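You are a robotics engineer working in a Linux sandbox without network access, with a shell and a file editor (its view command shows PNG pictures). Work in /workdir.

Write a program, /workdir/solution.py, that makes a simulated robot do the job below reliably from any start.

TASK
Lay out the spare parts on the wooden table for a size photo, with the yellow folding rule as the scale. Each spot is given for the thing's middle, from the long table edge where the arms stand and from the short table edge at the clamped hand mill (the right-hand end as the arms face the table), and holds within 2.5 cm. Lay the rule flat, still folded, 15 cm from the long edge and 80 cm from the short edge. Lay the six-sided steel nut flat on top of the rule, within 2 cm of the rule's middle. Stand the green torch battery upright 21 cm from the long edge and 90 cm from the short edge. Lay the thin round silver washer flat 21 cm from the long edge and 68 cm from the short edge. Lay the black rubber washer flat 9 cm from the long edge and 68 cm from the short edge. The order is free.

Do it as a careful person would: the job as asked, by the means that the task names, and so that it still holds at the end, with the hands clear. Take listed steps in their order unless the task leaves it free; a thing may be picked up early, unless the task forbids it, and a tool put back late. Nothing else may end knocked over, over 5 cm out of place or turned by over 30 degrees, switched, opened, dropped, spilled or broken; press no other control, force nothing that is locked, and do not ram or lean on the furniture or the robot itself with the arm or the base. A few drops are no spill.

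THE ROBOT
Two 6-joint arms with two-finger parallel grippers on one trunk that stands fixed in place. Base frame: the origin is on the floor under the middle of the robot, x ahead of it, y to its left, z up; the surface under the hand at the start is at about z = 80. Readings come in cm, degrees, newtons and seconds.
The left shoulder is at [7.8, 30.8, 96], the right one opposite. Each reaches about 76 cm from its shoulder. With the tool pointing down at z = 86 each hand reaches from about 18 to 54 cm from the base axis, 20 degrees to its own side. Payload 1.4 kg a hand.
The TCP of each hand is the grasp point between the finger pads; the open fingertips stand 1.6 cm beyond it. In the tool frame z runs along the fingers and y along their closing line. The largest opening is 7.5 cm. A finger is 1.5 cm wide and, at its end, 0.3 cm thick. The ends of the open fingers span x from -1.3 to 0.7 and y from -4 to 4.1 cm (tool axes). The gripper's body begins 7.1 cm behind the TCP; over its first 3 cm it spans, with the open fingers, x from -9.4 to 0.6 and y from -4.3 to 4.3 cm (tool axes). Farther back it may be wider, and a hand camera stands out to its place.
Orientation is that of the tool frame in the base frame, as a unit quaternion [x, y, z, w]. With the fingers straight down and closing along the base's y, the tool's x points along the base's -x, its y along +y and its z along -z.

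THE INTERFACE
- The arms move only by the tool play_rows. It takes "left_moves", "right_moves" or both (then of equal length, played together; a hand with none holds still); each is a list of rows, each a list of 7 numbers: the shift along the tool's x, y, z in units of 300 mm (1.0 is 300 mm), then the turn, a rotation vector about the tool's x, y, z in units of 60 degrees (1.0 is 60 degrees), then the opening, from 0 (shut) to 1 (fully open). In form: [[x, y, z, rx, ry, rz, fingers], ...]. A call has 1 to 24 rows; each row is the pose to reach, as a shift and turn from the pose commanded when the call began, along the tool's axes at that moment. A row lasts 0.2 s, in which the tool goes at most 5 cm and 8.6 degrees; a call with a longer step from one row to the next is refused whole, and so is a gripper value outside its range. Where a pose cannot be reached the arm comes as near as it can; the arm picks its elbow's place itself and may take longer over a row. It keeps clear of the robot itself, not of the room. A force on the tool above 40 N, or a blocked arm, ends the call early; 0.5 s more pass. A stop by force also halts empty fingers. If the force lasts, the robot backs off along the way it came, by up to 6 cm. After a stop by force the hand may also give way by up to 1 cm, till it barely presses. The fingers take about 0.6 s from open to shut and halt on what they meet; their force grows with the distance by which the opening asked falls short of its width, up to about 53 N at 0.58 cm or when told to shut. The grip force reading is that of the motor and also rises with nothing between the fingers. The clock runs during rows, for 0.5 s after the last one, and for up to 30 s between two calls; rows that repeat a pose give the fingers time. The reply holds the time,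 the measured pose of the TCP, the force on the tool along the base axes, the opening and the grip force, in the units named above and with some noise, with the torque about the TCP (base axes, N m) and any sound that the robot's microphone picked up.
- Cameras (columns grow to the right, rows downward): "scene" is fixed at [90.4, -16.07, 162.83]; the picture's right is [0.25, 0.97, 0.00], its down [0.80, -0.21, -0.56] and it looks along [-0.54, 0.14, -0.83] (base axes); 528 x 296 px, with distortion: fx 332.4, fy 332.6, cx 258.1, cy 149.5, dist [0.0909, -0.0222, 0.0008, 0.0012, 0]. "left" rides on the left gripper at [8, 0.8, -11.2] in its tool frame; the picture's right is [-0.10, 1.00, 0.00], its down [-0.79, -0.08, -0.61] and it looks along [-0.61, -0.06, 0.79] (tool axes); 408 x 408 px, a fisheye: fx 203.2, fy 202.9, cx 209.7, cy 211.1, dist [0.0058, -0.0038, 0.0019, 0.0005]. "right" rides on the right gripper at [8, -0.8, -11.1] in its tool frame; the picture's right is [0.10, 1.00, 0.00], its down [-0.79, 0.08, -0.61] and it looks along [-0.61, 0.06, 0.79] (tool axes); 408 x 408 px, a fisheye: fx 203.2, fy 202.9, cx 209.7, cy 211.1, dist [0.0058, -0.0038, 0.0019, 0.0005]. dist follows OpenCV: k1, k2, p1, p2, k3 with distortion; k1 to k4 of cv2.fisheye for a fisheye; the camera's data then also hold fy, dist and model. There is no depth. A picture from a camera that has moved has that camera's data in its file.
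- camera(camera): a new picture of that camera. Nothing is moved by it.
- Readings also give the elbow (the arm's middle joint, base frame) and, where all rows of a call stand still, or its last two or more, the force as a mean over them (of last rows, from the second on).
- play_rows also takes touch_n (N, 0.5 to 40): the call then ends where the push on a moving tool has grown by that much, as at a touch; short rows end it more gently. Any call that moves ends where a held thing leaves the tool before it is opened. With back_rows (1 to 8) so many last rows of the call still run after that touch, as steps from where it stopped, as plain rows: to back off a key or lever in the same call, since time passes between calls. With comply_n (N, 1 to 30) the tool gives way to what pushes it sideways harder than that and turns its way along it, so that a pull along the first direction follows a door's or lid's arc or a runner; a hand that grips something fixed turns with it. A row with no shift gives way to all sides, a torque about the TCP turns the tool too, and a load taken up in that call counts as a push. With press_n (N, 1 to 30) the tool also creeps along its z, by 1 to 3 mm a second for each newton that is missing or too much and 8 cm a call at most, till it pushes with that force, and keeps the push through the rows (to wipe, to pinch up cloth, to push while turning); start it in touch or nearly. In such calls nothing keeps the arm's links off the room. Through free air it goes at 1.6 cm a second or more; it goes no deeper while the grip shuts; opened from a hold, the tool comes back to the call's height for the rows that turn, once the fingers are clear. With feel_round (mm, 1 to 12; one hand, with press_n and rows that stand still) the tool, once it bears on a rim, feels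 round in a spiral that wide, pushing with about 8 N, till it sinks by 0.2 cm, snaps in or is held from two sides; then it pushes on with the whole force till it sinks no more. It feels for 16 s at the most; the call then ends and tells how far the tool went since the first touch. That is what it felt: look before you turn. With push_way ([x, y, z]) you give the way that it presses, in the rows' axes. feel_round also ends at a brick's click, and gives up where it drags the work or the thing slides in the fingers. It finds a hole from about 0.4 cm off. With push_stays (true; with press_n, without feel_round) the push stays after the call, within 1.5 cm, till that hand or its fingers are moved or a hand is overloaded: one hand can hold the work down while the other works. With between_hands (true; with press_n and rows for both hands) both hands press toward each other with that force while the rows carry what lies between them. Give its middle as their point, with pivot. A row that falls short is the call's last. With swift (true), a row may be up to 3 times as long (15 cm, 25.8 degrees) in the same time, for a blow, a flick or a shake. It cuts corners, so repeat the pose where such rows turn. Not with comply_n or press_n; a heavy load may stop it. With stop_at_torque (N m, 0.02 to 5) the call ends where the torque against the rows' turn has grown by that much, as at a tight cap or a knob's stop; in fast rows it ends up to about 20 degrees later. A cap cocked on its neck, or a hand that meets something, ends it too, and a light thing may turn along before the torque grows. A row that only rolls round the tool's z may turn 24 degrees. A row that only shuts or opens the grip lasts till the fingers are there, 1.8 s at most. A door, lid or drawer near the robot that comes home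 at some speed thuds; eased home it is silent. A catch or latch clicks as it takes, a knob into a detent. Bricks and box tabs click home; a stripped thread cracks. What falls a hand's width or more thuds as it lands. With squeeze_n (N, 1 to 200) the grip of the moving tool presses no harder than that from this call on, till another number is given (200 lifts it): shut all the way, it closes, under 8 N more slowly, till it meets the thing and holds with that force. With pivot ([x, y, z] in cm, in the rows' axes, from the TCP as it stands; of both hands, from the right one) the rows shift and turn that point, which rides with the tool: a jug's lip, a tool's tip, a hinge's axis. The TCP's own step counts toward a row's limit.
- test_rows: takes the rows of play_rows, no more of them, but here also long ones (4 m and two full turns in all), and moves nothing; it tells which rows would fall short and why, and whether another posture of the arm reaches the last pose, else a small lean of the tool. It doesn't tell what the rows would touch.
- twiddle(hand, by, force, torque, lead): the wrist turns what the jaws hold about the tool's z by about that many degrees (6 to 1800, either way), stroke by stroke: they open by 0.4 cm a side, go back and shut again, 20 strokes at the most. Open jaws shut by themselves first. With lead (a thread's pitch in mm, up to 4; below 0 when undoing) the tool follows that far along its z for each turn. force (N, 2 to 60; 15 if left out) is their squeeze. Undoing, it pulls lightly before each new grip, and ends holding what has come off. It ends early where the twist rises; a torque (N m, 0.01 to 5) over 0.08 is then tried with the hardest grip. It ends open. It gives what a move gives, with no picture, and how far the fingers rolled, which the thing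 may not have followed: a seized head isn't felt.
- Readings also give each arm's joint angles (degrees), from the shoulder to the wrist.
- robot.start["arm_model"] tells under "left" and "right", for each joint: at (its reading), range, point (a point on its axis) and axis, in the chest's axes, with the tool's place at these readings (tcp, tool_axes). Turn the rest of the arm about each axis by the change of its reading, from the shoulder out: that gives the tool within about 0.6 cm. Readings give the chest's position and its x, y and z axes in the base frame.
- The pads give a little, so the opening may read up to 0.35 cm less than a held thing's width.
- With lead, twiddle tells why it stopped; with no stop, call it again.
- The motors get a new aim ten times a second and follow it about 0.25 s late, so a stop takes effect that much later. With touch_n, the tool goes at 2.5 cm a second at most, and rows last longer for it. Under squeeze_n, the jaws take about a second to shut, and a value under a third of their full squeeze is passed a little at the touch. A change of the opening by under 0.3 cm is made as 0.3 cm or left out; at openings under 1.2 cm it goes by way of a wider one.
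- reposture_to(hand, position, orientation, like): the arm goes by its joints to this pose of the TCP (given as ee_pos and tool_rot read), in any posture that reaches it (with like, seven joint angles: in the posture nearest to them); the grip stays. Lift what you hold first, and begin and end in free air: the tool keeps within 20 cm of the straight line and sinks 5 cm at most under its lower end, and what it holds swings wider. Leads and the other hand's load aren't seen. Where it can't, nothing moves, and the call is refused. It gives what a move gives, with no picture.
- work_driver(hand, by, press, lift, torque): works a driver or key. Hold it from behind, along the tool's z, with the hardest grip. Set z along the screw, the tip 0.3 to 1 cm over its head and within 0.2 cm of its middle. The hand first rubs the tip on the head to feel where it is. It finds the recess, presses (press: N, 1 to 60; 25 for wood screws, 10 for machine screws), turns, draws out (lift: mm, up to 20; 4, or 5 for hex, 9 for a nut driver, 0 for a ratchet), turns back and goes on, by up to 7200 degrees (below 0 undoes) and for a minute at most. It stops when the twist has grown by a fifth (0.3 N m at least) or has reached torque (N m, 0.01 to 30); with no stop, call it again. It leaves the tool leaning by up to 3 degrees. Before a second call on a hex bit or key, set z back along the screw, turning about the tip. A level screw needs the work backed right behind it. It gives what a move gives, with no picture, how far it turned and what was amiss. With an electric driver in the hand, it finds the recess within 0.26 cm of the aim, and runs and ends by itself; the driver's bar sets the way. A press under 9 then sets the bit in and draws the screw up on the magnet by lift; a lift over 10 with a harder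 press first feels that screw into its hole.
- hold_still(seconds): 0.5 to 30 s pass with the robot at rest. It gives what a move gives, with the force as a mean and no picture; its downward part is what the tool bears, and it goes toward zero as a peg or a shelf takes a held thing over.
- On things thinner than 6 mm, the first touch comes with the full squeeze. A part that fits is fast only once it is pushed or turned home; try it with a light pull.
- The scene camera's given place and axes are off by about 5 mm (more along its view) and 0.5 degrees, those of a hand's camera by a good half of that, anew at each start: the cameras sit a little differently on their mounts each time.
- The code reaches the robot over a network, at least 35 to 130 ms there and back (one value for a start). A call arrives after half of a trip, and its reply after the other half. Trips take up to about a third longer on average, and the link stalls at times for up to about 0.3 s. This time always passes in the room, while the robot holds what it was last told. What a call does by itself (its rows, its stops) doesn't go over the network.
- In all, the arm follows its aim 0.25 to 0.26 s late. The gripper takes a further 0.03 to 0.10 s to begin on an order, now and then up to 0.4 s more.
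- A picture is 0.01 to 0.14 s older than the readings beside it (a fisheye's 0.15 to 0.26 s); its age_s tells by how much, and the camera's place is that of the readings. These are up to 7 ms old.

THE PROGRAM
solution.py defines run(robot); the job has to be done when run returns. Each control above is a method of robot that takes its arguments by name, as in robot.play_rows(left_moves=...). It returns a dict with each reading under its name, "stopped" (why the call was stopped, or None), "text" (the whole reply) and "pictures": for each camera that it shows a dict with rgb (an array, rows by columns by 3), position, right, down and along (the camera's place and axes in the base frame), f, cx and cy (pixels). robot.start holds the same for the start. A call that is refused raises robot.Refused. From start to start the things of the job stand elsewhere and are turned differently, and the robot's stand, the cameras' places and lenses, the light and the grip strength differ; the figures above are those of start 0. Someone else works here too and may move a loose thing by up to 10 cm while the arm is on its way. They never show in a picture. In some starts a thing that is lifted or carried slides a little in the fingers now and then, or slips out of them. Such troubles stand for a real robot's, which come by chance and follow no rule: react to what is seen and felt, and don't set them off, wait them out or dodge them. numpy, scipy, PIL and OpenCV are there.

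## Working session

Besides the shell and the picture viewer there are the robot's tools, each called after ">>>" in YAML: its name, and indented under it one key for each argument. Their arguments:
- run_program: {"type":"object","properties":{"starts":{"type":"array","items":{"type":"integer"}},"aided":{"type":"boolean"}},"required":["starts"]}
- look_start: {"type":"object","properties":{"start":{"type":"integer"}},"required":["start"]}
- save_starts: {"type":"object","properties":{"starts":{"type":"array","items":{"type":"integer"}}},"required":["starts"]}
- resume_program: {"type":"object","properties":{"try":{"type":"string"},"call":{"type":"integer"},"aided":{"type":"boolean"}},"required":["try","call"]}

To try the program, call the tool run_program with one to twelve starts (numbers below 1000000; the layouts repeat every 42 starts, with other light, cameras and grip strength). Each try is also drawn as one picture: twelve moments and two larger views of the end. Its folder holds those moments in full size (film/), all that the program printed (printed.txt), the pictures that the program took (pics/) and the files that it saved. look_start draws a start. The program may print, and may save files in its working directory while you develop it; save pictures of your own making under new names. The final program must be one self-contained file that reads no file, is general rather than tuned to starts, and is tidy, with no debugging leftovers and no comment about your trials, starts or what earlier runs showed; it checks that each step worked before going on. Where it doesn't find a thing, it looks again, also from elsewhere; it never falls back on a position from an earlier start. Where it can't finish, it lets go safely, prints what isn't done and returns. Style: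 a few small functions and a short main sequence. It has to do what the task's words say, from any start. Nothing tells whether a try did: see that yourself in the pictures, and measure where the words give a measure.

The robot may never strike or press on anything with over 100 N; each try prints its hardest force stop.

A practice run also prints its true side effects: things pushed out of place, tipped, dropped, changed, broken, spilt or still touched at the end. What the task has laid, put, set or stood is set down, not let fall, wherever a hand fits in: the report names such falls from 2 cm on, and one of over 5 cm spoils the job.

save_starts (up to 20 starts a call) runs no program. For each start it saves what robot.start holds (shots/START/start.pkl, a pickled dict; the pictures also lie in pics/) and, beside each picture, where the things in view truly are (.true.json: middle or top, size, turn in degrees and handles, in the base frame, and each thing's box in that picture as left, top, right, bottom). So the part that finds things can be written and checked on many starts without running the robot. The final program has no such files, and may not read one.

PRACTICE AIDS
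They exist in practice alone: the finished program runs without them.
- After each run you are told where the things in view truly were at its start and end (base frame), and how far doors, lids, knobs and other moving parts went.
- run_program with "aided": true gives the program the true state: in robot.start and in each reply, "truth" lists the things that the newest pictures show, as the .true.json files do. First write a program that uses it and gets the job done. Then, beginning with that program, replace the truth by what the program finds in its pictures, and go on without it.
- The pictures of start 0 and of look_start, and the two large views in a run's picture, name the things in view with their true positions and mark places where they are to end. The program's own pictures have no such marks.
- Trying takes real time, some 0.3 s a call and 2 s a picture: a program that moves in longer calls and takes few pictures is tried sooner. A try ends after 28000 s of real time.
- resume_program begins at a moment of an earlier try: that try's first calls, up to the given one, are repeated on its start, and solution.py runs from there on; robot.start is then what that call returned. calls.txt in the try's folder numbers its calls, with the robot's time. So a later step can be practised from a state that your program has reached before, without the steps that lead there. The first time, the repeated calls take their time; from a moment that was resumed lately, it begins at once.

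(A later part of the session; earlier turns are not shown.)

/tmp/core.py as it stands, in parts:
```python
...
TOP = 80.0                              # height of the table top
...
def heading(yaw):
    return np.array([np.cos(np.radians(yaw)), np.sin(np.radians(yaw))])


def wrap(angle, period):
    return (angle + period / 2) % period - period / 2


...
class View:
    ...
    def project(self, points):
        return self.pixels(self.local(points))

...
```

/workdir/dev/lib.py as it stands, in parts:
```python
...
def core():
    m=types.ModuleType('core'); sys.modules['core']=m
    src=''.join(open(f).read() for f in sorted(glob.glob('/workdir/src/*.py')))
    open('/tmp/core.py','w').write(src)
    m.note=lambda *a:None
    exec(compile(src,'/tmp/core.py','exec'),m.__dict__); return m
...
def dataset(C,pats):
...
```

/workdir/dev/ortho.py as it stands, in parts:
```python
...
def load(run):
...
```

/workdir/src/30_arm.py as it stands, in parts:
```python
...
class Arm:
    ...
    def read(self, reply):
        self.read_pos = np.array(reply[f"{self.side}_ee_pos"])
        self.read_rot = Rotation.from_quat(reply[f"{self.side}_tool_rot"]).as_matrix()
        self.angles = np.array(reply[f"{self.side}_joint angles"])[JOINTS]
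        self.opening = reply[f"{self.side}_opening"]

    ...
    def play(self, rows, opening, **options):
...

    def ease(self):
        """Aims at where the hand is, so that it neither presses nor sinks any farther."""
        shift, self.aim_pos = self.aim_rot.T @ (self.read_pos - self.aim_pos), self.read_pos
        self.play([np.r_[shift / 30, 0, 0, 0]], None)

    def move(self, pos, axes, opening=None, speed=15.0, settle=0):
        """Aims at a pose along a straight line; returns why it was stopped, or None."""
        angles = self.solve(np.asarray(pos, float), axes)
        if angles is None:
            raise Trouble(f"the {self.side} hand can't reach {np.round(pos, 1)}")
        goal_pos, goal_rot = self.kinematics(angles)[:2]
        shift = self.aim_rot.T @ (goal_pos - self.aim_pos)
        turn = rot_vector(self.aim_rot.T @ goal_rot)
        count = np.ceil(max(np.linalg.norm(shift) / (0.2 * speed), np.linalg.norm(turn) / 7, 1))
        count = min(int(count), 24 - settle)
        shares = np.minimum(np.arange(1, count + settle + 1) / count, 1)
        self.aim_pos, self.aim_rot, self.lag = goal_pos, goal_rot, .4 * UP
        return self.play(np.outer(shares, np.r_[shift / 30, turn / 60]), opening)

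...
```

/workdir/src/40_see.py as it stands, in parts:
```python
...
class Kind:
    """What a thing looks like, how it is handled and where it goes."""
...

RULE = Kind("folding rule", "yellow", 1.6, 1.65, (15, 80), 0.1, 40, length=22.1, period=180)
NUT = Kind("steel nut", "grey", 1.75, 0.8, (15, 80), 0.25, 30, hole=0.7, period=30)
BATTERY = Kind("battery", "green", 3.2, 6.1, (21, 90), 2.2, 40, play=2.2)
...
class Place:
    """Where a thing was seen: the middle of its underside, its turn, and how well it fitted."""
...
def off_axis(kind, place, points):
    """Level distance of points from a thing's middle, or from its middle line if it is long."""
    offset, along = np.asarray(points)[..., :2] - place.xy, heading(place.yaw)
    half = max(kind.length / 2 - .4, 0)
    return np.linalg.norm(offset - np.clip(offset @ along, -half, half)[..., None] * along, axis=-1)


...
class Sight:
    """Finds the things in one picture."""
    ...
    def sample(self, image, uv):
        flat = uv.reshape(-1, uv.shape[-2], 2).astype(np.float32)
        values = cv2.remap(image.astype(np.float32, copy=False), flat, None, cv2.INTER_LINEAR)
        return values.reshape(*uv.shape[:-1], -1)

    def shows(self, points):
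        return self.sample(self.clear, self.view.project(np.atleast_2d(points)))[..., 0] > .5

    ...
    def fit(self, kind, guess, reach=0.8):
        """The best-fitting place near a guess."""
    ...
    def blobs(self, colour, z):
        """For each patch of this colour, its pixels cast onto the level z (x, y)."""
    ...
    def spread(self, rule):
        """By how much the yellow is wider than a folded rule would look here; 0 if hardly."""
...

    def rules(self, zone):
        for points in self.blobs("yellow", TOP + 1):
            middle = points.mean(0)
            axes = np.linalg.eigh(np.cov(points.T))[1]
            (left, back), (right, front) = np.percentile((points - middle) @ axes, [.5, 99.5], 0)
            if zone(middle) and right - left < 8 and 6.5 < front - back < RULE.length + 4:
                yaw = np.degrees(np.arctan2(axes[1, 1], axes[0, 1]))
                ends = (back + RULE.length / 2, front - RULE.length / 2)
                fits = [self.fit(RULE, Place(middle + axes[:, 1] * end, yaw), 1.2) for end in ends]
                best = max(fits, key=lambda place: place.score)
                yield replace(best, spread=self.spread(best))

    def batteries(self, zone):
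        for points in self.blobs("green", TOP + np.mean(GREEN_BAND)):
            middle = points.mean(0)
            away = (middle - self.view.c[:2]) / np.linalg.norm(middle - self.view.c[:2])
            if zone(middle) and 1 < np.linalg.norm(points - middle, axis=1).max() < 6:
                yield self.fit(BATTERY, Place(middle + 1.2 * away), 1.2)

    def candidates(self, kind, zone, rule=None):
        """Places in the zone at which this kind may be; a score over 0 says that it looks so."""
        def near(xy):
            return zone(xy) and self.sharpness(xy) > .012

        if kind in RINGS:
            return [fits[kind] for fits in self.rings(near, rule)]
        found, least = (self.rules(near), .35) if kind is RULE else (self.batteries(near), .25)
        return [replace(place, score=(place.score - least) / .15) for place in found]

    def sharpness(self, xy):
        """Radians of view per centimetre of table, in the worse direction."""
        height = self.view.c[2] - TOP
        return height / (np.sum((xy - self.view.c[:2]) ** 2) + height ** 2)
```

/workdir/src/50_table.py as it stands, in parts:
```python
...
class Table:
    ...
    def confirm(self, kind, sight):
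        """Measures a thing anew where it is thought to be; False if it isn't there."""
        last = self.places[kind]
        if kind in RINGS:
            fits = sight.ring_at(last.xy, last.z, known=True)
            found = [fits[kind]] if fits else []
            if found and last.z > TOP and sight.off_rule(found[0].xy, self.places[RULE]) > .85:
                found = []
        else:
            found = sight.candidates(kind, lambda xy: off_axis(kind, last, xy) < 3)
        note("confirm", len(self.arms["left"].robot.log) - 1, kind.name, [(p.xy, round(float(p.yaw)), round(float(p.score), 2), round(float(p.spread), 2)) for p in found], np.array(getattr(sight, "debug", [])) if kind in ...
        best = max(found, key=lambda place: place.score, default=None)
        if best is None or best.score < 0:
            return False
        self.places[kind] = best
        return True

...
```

View /workdir/v/a.png

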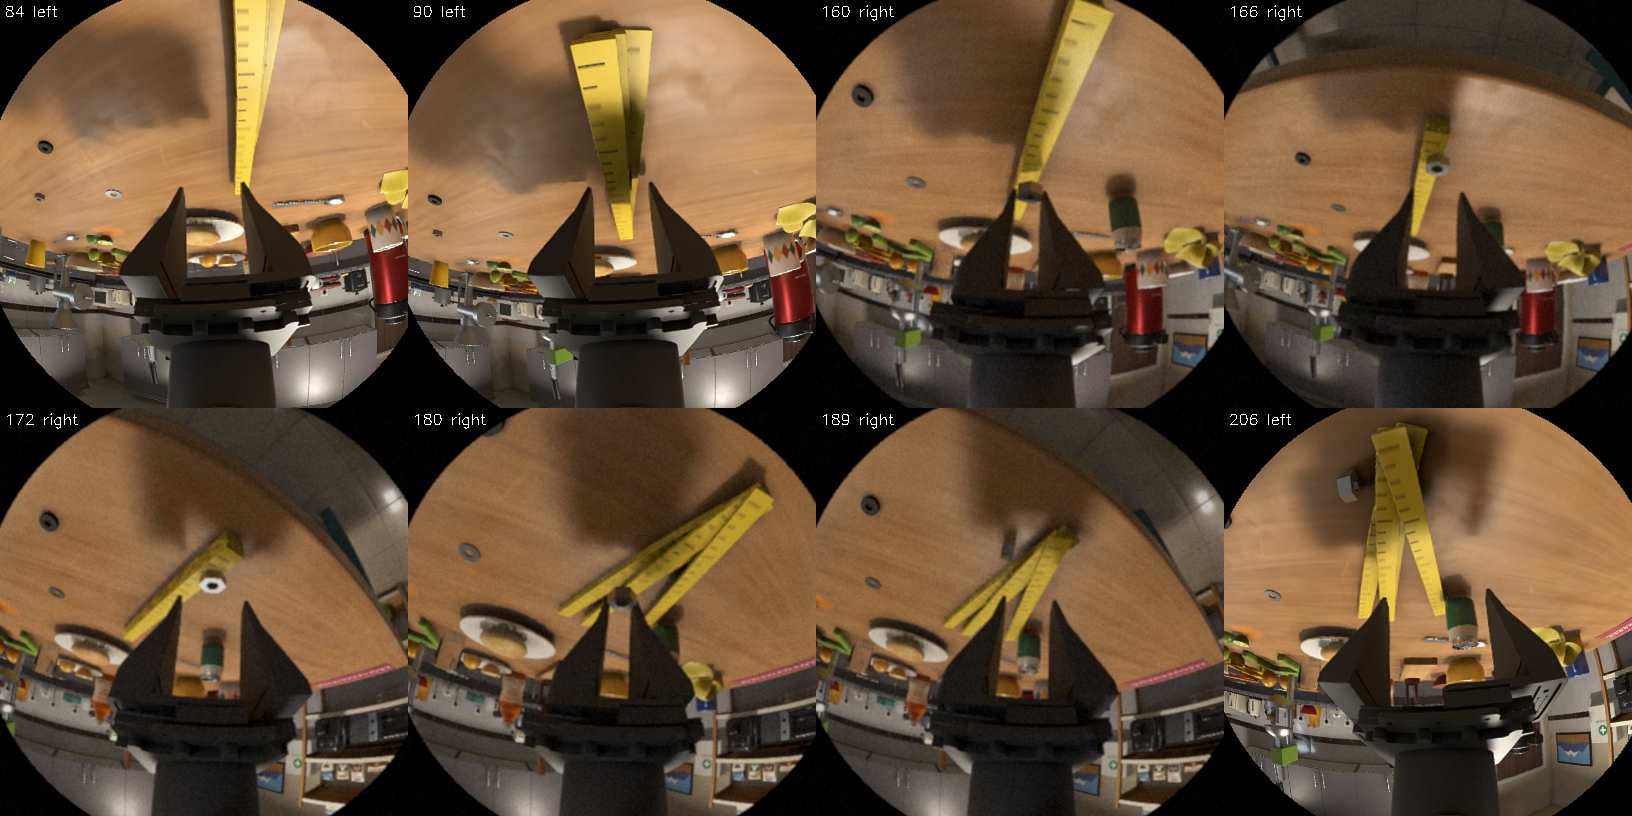

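```bash
cd /workdir/dev && cat > events.py <<'EOF'
"""per run: true final errors, slides / losses in the hand, things that moved by themselves"""
import sys,glob,pickle,numpy as np
from scipy.spatial.transform import Rotation as R
np.set_printoptions(suppress=True,precision=1,linewidth=200)
N={'folding rule':(15,80),'torch battery':(21,90),'steel washer':(21,68),'tap washer':(9,68),'large nut':None}
for d in sorted(sum([glob.glob(f'/workdir/runs/{a}*') for a in sys.argv[1:]],[]),key=lambda d:(d.split('_')[0],int(d.split('start')[-1]))):
    log=pickle.load(open(d+'/log.pkl','rb')); ev=[]; last={}; held=None; allt={}
    for i,(n,kw,r) in enumerate(log):
        T={t['name']:t for t in r.get('truth',[])}; allt.update(T)
        if n=='play_rows':
            s='left' if 'left_moves' in kw else 'right'; f=kw[s+'_moves'][-1][6]
            p=np.array(r[s+'_ee_pos']); Q=R.from_quat(r[s+'_tool_rot']).as_matrix()
            if r.get('stopped'): ev.append(f"{i}:STOP {r['stopped'].split(':')[1][:28]}")
            if f==0:
                near=min((k for k in N if k in T),key=lambda k:np.linalg.norm(np.array(T[k]['centre'])[:2]-p[:2]),default=None)
                if held is None and 'squeeze_n' in kw and near:
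                    held=(near,Q.T@(np.array(T[near]['centre'])-p))
                    if r[s+'_opening']<1: ev.append(f'{i}:MISS {near}')
                elif held and held[0] in T:
                    now=Q.T@(np.array(T[held[0]]['centre'])-p); dd=now-held[1]
                    if np.linalg.norm(dd)>.75: ev.append(f"{i}:slide {held[0]} {dd} tilt {T[held[0]]['tilt']} open {r[s+'_opening']}"); held=(held[0],now)
            elif held: last.pop(held[0],None); held=None; T={}
        for k in N:
            if k in T:
                c=np.array(T[k]['centre'])
                if k in last and not(held and held[0]==k) and np.linalg.norm(c-last[k])>.9: ev.append(f"{i}:moved {k} {c-last[k]} tilt {T[k]['tilt']}")
                last[k]=c
    tb=allt['work table']['centre']; corner=np.array([tb[0]-42.5,tb[1]-80])
    err={k:np.linalg.norm(np.array(allt[k]['centre'][:2])-(corner+g if g else np.array(allt['folding rule']['centre'][:2]))) for k,g in N.items()}
    fan=max(abs(t['now']) for k,t in allt.items() if 'rule leg' in k)
    ok=max(err.values())<2 and fan<3 and allt['large nut']['centre'][2]>81.9 and all(allt[k]['tilt']<4 for k in N)
    print(d.split('/')[-1],len(log),'OK ' if ok else 'BAD',np.array(list(err.values())),'fan',fan,'|',' | '.join(ev))
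EOF
python events.py 007 008 009 012 | cut -c1-700; grep -h "gripped" ../runs/012*/notes.txt | awk '$2>2.1 && $2<2.3 || $2>1.62 && $2<1.75' | tr -d '[]' | awk '{print $NF}' | sort -n | tr '\n' ' '
```

```text
007_start0 124 OK  [0.5 0.3 0.3 0.4 0.5] fan 0.0 | 104:slide large nut [-0.   1.   0.1] tilt 1 open 1.82
008_start2 225 OK  [0.4 0.1 0.3 0.4 0.2] fan 0.1 | 
008_start12 138 OK  [0.2 0.2 0.5 0.4 0.9] fan 0.1 | 29:moved tap washer [-3.5  0.3  0. ] tilt 0 | 30:moved tap washer [-0.9  0.1  0. ] tilt 0 | 31:moved tap washer [-4.6  0.3  0. ] tilt 0 | 34:MISS large nut | 53:STOP  the force on the tool passe
008_start16 187 BAD [14.9  1.2  0.4  0.4 15.8] fan 28.0 | 71:slide folding rule [-0.7  0.4  0.2] tilt 1 open 1.56 | 137:slide folding rule [ 1.5 -5.1  0.1] tilt 3 open 1.48
008_start22 229 BAD [18.1  5.5  0.4  0.4  1.6] fan 0.1 | 137:slide folding rule [ 0.  -0.2  5. ] tilt 0 open 1.79 | 137:moved large nut [-0.6  0.3  4.8] tilt 3 | 138:slide folding rule [ -0.9 -16.8   0.1] tilt 0 open 1.79 | 138:moved large nut [ 0.3 17.2  0.3] tilt 2 | 139:slide folding rule [ 0.1  0.1 -3.6] tilt 0 open 1.79 | 139:moved large nut [ 0.2 -0.1 -3.5] tilt 2 | 140:slide folding rule [-0.4 -0.  -0.9] tilt 0 open 1.79 | 140:moved large nut [-0.3  0.1 -1. ] tilt 2 | 143:moved large nut [ 0.4 -0.9 -1.7] tilt 0 | 159:moved torch battery [-0.5  4.6 -1.4] tilt 90 | 191:MISS torch battery
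008_start26 121 OK  [0.5 0.1 0.4 0.5 0. ] fan 0.2 | 
008_start31 122 OK  [0.6 0.  0.2 0.3 0.2] fan 0.3 | 71:slide folding rule [-0.6  0.6  0.2] tilt 1 open 1.56 | 105:slide large nut [-0.2 -0.7  0.2] tilt 1 open 1.85
009_start1 139 OK  [0.5 0.5 0.8 0.4 0.1] fan 0.2 | 69:moved torch battery [-1.7  5.2  0. ] tilt 0
009_start3 180 BAD [0.4 0.5 0.4 0.3 0.6] fan 4.5 | 55:STOP  the held thing left the too | 55:MISS steel washer | 71:STOP  the held thing left the too | 71:slide steel washer [0.1 0.3 1. ] tilt 0 open 0.36 | 87:STOP  the held thing left the too | 87:slide steel washer [0.6 0.  1.1] tilt 0 open 0.0 | 106:slide steel washer [ 0.1 -0.7  0.2] tilt 1 open 2.19 | 142:slide torch battery [ 0.  -0.8  0.1] tilt 1 open 3.08 | 162:slide large nut [-0.2 -1.   0.3] tilt 0 open 1.6
009_start5 141 OK  [0.6 0.2 0.7 1.  0.8] fan 0.0 | 120:slide large nut [ 0.7  0.3 -0. ] tilt 0 open 1.83
009_start7 175 OK  [0.4 0.1 0.2 0.2 0.2] fan 0.0 | 36:MISS steel washer | 53:STOP  the held thing left the too | 53:slide steel washer [3.3 2.  1.2] tilt 0 open 0.0 | 62:moved tap washer [ 1.7 -6.4  0. ] tilt 0 | 64:moved tap washer [ 0.5 -2.   0. ] tilt 0 | 120:slide folding rule [-0.6  0.7 -0.1] tilt 0 open 1.57
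009_start9 142 BAD [0.6 0.1 0.4 0.4 0.9] fan 3.5 | 
009_start11 143 BAD [1.8 1.2 0.6 0.2 1.7] fan 7.5 | 79:slide folding rule [ 0.7 -0.   1.1] tilt 0 open 1.49 | 80:slide folding rule [-0.5  2.1  0.3] tilt 1 open 1.51 | 104:slide torch battery [1.3 0.5 1.3] tilt 1 open 3.13
009_start16 132 OK  [0.9 1.1 0.2 0.5 0.2] fan 0.1 | 58:slide folding rule [-0.7  0.4  0.2] tilt 1 open 1.56
009_start22 141 OK  [0.7 0.1 0.2 0.5 0.2] fan 0.3 | 48:moved tap washer [-1.3 -2.5  0. ] tilt 0 | 49:moved tap washer [-1.1 -2.1  0. ] tilt 0 | 50:moved tap washer [-1.9 -3.6  0. ] tilt 0
012_start3 141 OK  [0.  0.5 0.6 0.2 0.2] fan 0.4 | 62:slide steel washer [ 0.2 -0.7  0.2] tilt 0 open 2.3 | 85:slide folding rule [ 0.5 -0.5  0.1] tilt 0 open 1.54 | 104:slide torch battery [ 0.1 -0.8  0.1] tilt 1 open 3.1 | 123:slide large nut [-0.3 -1.   0.4] tilt 0 open 1.6
012_start4 134 OK  [0.5 0.2 0.6 0.3 0.1] fan 0.1 | 
012_start6 145 OK  [0.4 0.5 0.7 0.1 0.1] fan 0.0 | 29:moved tap washer [1.5 6.5 0. ] tilt 0
012_start7 171 OK  [0.4 0.3 0.6 0.4 0.2] fan 0.1 | 39:STOP  the held thing left the too | 39:slide steel washer [4.1 1.9 1.4] tilt 0 open 0.0 | 102:slide folding rule [-0.6  0.7  0.1] tilt 1 open 1.57 | 139:STOP  the held thing left the too | 139:slide large nut [ 0.1 -0.1  1. ] tilt 0 open 0.0
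012_start8 150 OK  [0.7 0.9 0.6 0.4 0.1] fan 0.1 | 50:moved steel washer [ 4.6 -3.8  0. ] tilt 0 | 52:moved steel washer [ 2.4 -2.   0. ] tilt 0 | 68:slide steel washer [ 0.3 -1.5  0.1] tilt 2 open 2.2 | 89:slide folding rule [-0.7  0.5  0.2] tilt 1 open 1.57 | 109:slide torch battery [0.3 0.8 0.2] tilt 0 open 3.18 | 129:slide large nut [-0.3 -1.   0.1] tilt 1 open 1.82
012_start9 138 OK  [0.5 0.1 0.5 0.5 0.4] fan 0.6 | 
012_start10 161 OK  [0.4 0.1 0.5 0.4 0.3] fan 0.1 | 59:slide steel washer [-0.2 -0.7  0.1] tilt 1 open 2.27 | 118:slide large nut [-0.4 -0.8  0.1] tilt 0 open 1.6
012_start11 238 BAD [1.3 0.8 0.2 0.1 7.2] fan 18.9 | 80:STOP  the held thing left the too | 80:slide folding rule [2.1 4.2 1.8] tilt 0 open 0.0
-0.03 -0.03 -0.02 -0.01 -0.01 0. 0. 0. 0.01 0.03 0.04 0.05 0.08 0.08 0.15 0.24 
```

```bash
cd /workdir && cat > dev/edit.py <<'EOF'
def sub(p,*pairs):
    p='/workdir/src/'+p; s=open(p).read()
    for a,b in pairs:
        assert s.count(a)==1,(p,a,s.count(a))
        s=s.replace(a,b)
    open(p,'w').write(s)
def between(p,a,b,new):
    p='/workdir/src/'+p; s=open(p).read()
    i=s.index(a); j=s.index(b,i) if b else len(s)
    open(p,'w').write(s[:i]+new+s[j:])
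EOF
cd dev && python - <<'EOF'
from edit import *
between('40_see.py','    def rules(self, zone):','    def batteries(self','''    def rule_through(self, points, last):
        """The rule of which these yellow points are a part, or None. The hand or the nut may hide
        some of it; if both its ends are hidden, they are taken to be where they last were."""
        middle = points.mean(0)
        axes = np.linalg.eigh(np.cov(points.T))[1]
        width, length = np.ptp(np.percentile((points - middle) @ axes, [.5, 99.5], 0), axis=0)
        if not (width < .6 * length and 5 < length < RULE.length + 5):
            return None
        line = middle + np.arange(-28, 28, .1)[:, None] * axes[:, 1]
        band = line[:, None] + np.linspace(-.4, .4, 21)[:, None] * width * axes[:, 0]
        uv = self.view.project(np.dstack([band, np.full(band.shape[:2], TOP + 1)]))
        yellow = (self.sample(self.masks["yellow"] & self.clear, uv)[..., 0] > .5).any(1)
        bare = (self.sample(self.clear, uv)[..., 0] > .5).all(1) & ~yellow
        covered, missing = (ndimage.uniform_filter1d(a * 1.0, int(RULE.length * 10)) for a in (yellow, bare))
        i = np.argmax(covered - missing - 1e-3 * np.linalg.norm(line - (last.xy if last else middle), axis=1))
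        rough = Place(line[i], np.degrees(np.arctan2(axes[1, 1], axes[0, 1])))
        rule = self.fit(RULE, rough, 1.2)
        score = min((rule.score - .35) / .15, (covered[i] - .35) / .1, (.3 - missing[i]) / .1)
        rough.spread = self.spread(rough)
        if rough.spread > 2.5 and last and np.linalg.norm(rough.xy - last.xy) < 8:
            return replace(rough, score=min(.5, (covered[i] - .6) / .1))
        return replace(rule, score=score, spread=self.spread(rule))

    def rules(self, zone, last):
        parts = [points for points in self.blobs("yellow", TOP + 1) if zone(points.mean(0))]
        return filter(None, (self.rule_through(points, last) for points in parts))

''')
sub('40_see.py',
('''                yield self.fit(BATTERY, Place(middle + 1.2 * away), 1.2)
''','''                battery = self.fit(BATTERY, Place(middle + 1.2 * away), 1.2)
                yield replace(battery, score=(battery.score - .25) / .15)
'''),
('''        found, least = (self.rules(near), .35) if kind is RULE else (self.batteries(near), .25)
        return [replace(place, score=(place.score - least) / .15) for place in found]
''','''        return list(self.rules(near, rule) if kind is RULE else self.batteries(near))
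'''),
('RULE = Kind("folding rule", "yellow", 1.6, 1.65, (15, 80), 0.1, 40','RULE = Kind("folding rule", "yellow", 1.6, 1.65, (15, 80), 0.0, 40'),
('(15, 80), 0.25, 30,','(15, 80), 0.3, 30,'))
sub('50_table.py',('found = sight.candidates(kind, lambda xy: off_axis(kind, last, xy) < 3)','found = sight.candidates(kind, lambda xy: off_axis(kind, last, xy) < 3 + last.spread, last)'))
between('30_arm.py','    def ease(self):','    def move(self','''    def ease(self):
        """Aims just under where the hand is, so that it neither presses nor sinks any farther."""
        aim = np.r_[self.read_pos[:2], max(self.read_pos[2] - .3, self.aim_pos[2])]
        shift, self.aim_pos = self.aim_rot.T @ (aim - self.aim_pos), aim
        self.play([np.r_[shift / 30, 0, 0, 0]], None)

''')
EOF
cat > t_rule.py <<'EOF'
from lib import *
C=core(); out=[]
for v in dataset(C,sys.argv[1:]):
    t=v.known.get('folding rule')
    if not t or t['centre'][2]>80.4: continue
    legs=[abs(v.known[n]['now']) for n in v.known if 'rule leg' in n]
    s=C.Sight(v); xy=np.array(t['centre'][:2]); last=C.Place(xy+.2,t['yaw']) if v.call>27 else None
    c=[p for p in s.candidates(C.RULE,lambda p:-1<p[0]-v.corner[0]<42 and 20<p[1]-v.corner[1]<135,last) if p.score>0]
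    good='folding rule' in v.truth and s.sharpness(xy)>.033 and s.shows(np.r_[xy,81]+np.r_[C.heading(t['yaw']),0]*np.arange(-10,11)[:,None]).mean()>.5
    if not c and good: print(v.run,v.call,'none',max(legs),round(s.sharpness(xy),3))
    for p in c:
        e=(p.xy-xy); al=C.heading(C.wrap(t['yaw'],180)); e=np.array([e@al,e@[-al[1],al[0]]])
        if max(legs)<1 and v.call>27 and good: out.append(np.r_[e,p.score])
        if abs(e[0])>1.3 or abs(e[1])>1.3 or p.spread>2.5 or (p.spread and max(legs)<1): print(v.run,v.call,'fan',max(legs),'spread %.2f score %.2f'%(p.spread,p.score),e,'sharp',round(s.sharpness(p.xy),3))
o=np.array(out); print(len(o),np.percentile(o,[0,5,50,95,100],axis=0))
EOF
time python t_rule.py 012 009_start11 009_start22 008_start16
```

```text
008_start16 20 fan 0.0 spread 6.26 score 0.60 [ 7.45 28.66] sharp 0.018
008_start16 81 fan 0.0 spread 3.83 score 0.34 [23.26 32.02] sharp 0.015
008_start16 94 fan 0.0 spread 4.99 score 0.06 [21.88 33.88] sharp 0.015
008_start16 144 fan 28.0 spread 4.96 score 0.50 [-0.24  1.79] sharp 0.043
008_start16 147 fan 28.0 spread 0.00 score 0.96 [-1.79  3.72] sharp 0.05
008_start16 149 fan 28.0 spread 9.04 score 0.50 [-0.26  1.7 ] sharp 0.037
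008_start16 153 fan 28.0 spread 4.51 score 0.93 [-2.08  4.  ] sharp 0.022
008_start16 156 fan 28.0 spread 0.00 score 0.19 [-1.42  4.75] sharp 0.02
008_start16 158 fan 28.0 spread 5.30 score 0.50 [-0.29  1.92] sharp 0.02
008_start16 160 fan 28.0 spread 5.62 score 0.50 [-0.1   1.89] sharp 0.021
008_start16 163 fan 28.0 spread 8.11 score 0.50 [-0.15  1.48] sharp 0.03
008_start16 169 fan 28.0 spread 9.19 score 0.50 [1.15 1.98] sharp 0.04
008_start16 177 fan 28.0 spread 6.40 score 0.50 [0.07 0.43] sharp 0.028
008_start16 179 fan 28.0 spread 0.00 score 0.71 [-1.92  4.21] sharp 0.036
008_start16 185 fan 28.0 spread 2.68 score 0.50 [-0.58  2.17] sharp 0.02
009_start11 0 fan 0.0 spread 0.00 score 0.40 [ 0.15 -1.86] sharp 0.01
009_start11 13 fan 0.0 spread 0.00 score 1.75 [-0.18  1.35] sharp 0.012
009_start11 20 fan 0.0 spread 4.49 score 0.60 [ 6.38 28.46] sharp 0.017
009_start11 81 fan 6.4 spread 2.15 score 1.71 [ 0.74 -1.49] sharp 0.036
009_start11 87 fan 6.8 spread 3.46 score 0.50 [ 0.34 -1.42] sharp 0.036
009_start11 105 fan 6.8 spread 1.98 score 1.49 [ 1.46 -1.11] sharp 0.027
009_start11 111 fan 6.8 spread 2.44 score 1.37 [ 1.33 -0.63] sharp 0.028
009_start11 124 fan 6.8 spread 2.59 score 1.64 [ 0.03 -1.3 ] sharp 0.042
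009_start11 131 fan 7.5 spread 2.62 score 0.50 [ 0.27 -0.83] sharp 0.041
009_start22 98 fan 0.1 spread 3.83 score 0.06 [30.4  27.35] sharp 0.015
009_start22 107 fan 0.1 spread 0.00 score 0.06 [30.71 26.45] sharp 0.012
009_start22 119 fan 0.1 spread 0.00 score 0.02 [ 0.11 -1.86] sharp 0.04
012_start10 20 fan 0.0 spread 4.81 score 0.37 [ 7.21 28.73] sharp 0.018
012_start10 24 fan 0.0 spread 0.00 score 0.03 [ 9.74 27.93] sharp 0.012
012_start10 90 fan 0.1 spread 0.00 score 0.04 [24.15 30.32] sharp 0.012
012_start11 0 fan 0.0 spread 0.00 score 0.40 [ 0.1  -1.71] sharp 0.01
012_start11 15 fan 0.0 spread 0.00 score 1.78 [-0.22  1.41] sharp 0.016
012_start11 20 fan 0.0 spread 4.49 score 0.69 [ 6.17 28.58] sharp 0.017
012_start11 90 none 3.0 0.037
012_start11 180 fan 19.0 spread 3.95 score 0.50 [0.06 1.25] sharp 0.039
012_start11 189 fan 18.9 spread 1.92 score 0.61 [0.82 1.8 ] sharp 0.024
012_start11 192 fan 18.9 spread 7.43 score 0.50 [0.7  2.19] sharp 0.038
012_start11 194 fan 18.9 spread 7.31 score 0.50 [-0.16  2.01] sharp 0.035
012_start11 196 fan 18.9 spread 5.26 score 0.50 [-0.75  3.71] sharp 0.022
012_start11 198 fan 18.9 spread 8.02 score 0.50 [0.35 2.38] sharp 0.04
012_start11 200 fan 18.9 spread 6.30 score 0.50 [-0.56  2.01] sharp 0.027
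012_start11 203 fan 18.9 spread 4.60 score 0.50 [-0.27  2.16] sharp 0.023
012_start11 206 fan 18.9 spread 6.21 score 0.50 [-0.17  2.19] sharp 0.038
012_start11 209 fan 18.9 spread 7.70 score 0.50 [0.69 2.13] sharp 0.04
012_start11 211 fan 18.9 spread 6.90 score 0.50 [-1.18  2.35] sharp 0.035
012_start11 213 fan 18.9 spread 5.92 score 0.50 [-0.37  2.07] sharp 0.024
012_start11 215 fan 18.9 spread 5.31 score 0.50 [-0.4   2.43] sharp 0.027
012_start11 218 fan 18.9 spread 5.57 score 0.50 [-0.89  3.65] sharp 0.022
012_start11 220 fan 18.9 spread 5.28 score 0.50 [-0.32  2.07] sharp 0.023
012_start11 225 fan 18.9 spread 0.00 score 0.47 [ 2.66 -0.39] sharp 0.015
012_start11 228 fan 18.9 spread 0.00 score 1.41 [-0.07  2.51] sharp 0.013
012_start3 24 fan 0.0 spread 0.00 score 0.10 [12.11 26.5 ] sharp 0.01
012_start3 72 fan 0.0 spread 0.00 score 0.09 [ 67.61 -36.26] sharp 0.005
012_start4 20 fan 0.0 spread 4.55 score 0.01 [ 8.01 28.12] sharp 0.016
012_start4 111 fan 0.1 spread 0.00 score 1.59 [ 2.98 -0.11] sharp 0.014
012_start6 20 fan 0.0 spread 4.82 score 0.36 [ 7.75 29.54] sharp 0.017
012_start6 33 fan 0.0 spread 0.00 score 0.39 [ 50.7  -34.99] sharp 0.011
012_start7 20 fan 0.0 spread 5.05 score 0.06 [ 7.58 29.41] sharp 0.016
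012_start7 24 fan 0.0 spread 0.00 score 0.12 [13.79 25.15] sharp 0.011
012_start7 127 fan 0.0 spread 0.00 score 0.17 [25.86 33.08] sharp 0.014
012_start8 18 fan 0.0 spread 0.00 score 0.21 [ 5.82 28.8 ] sharp 0.014
012_start8 20 fan 0.0 spread 5.17 score 0.53 [ 7.52 28.64] sharp 0.018
012_start8 75 fan 0.0 spread 0.00 score 0.02 [ 51.34 -34.46] sharp 0.01
012_start8 116 fan 0.0 spread 0.00 score 0.05 [22.9  34.58] sharp 0.013
74 [[-0.41 -1.86  0.02]
 [-0.33 -0.54  0.88]
 [-0.03 -0.1   1.89]
 [ 0.55  0.55  2.34]
 [ 0.83  0.72  2.55]]
real	0m38.611s
user	0m38.119s
sys	0m0.779s
```

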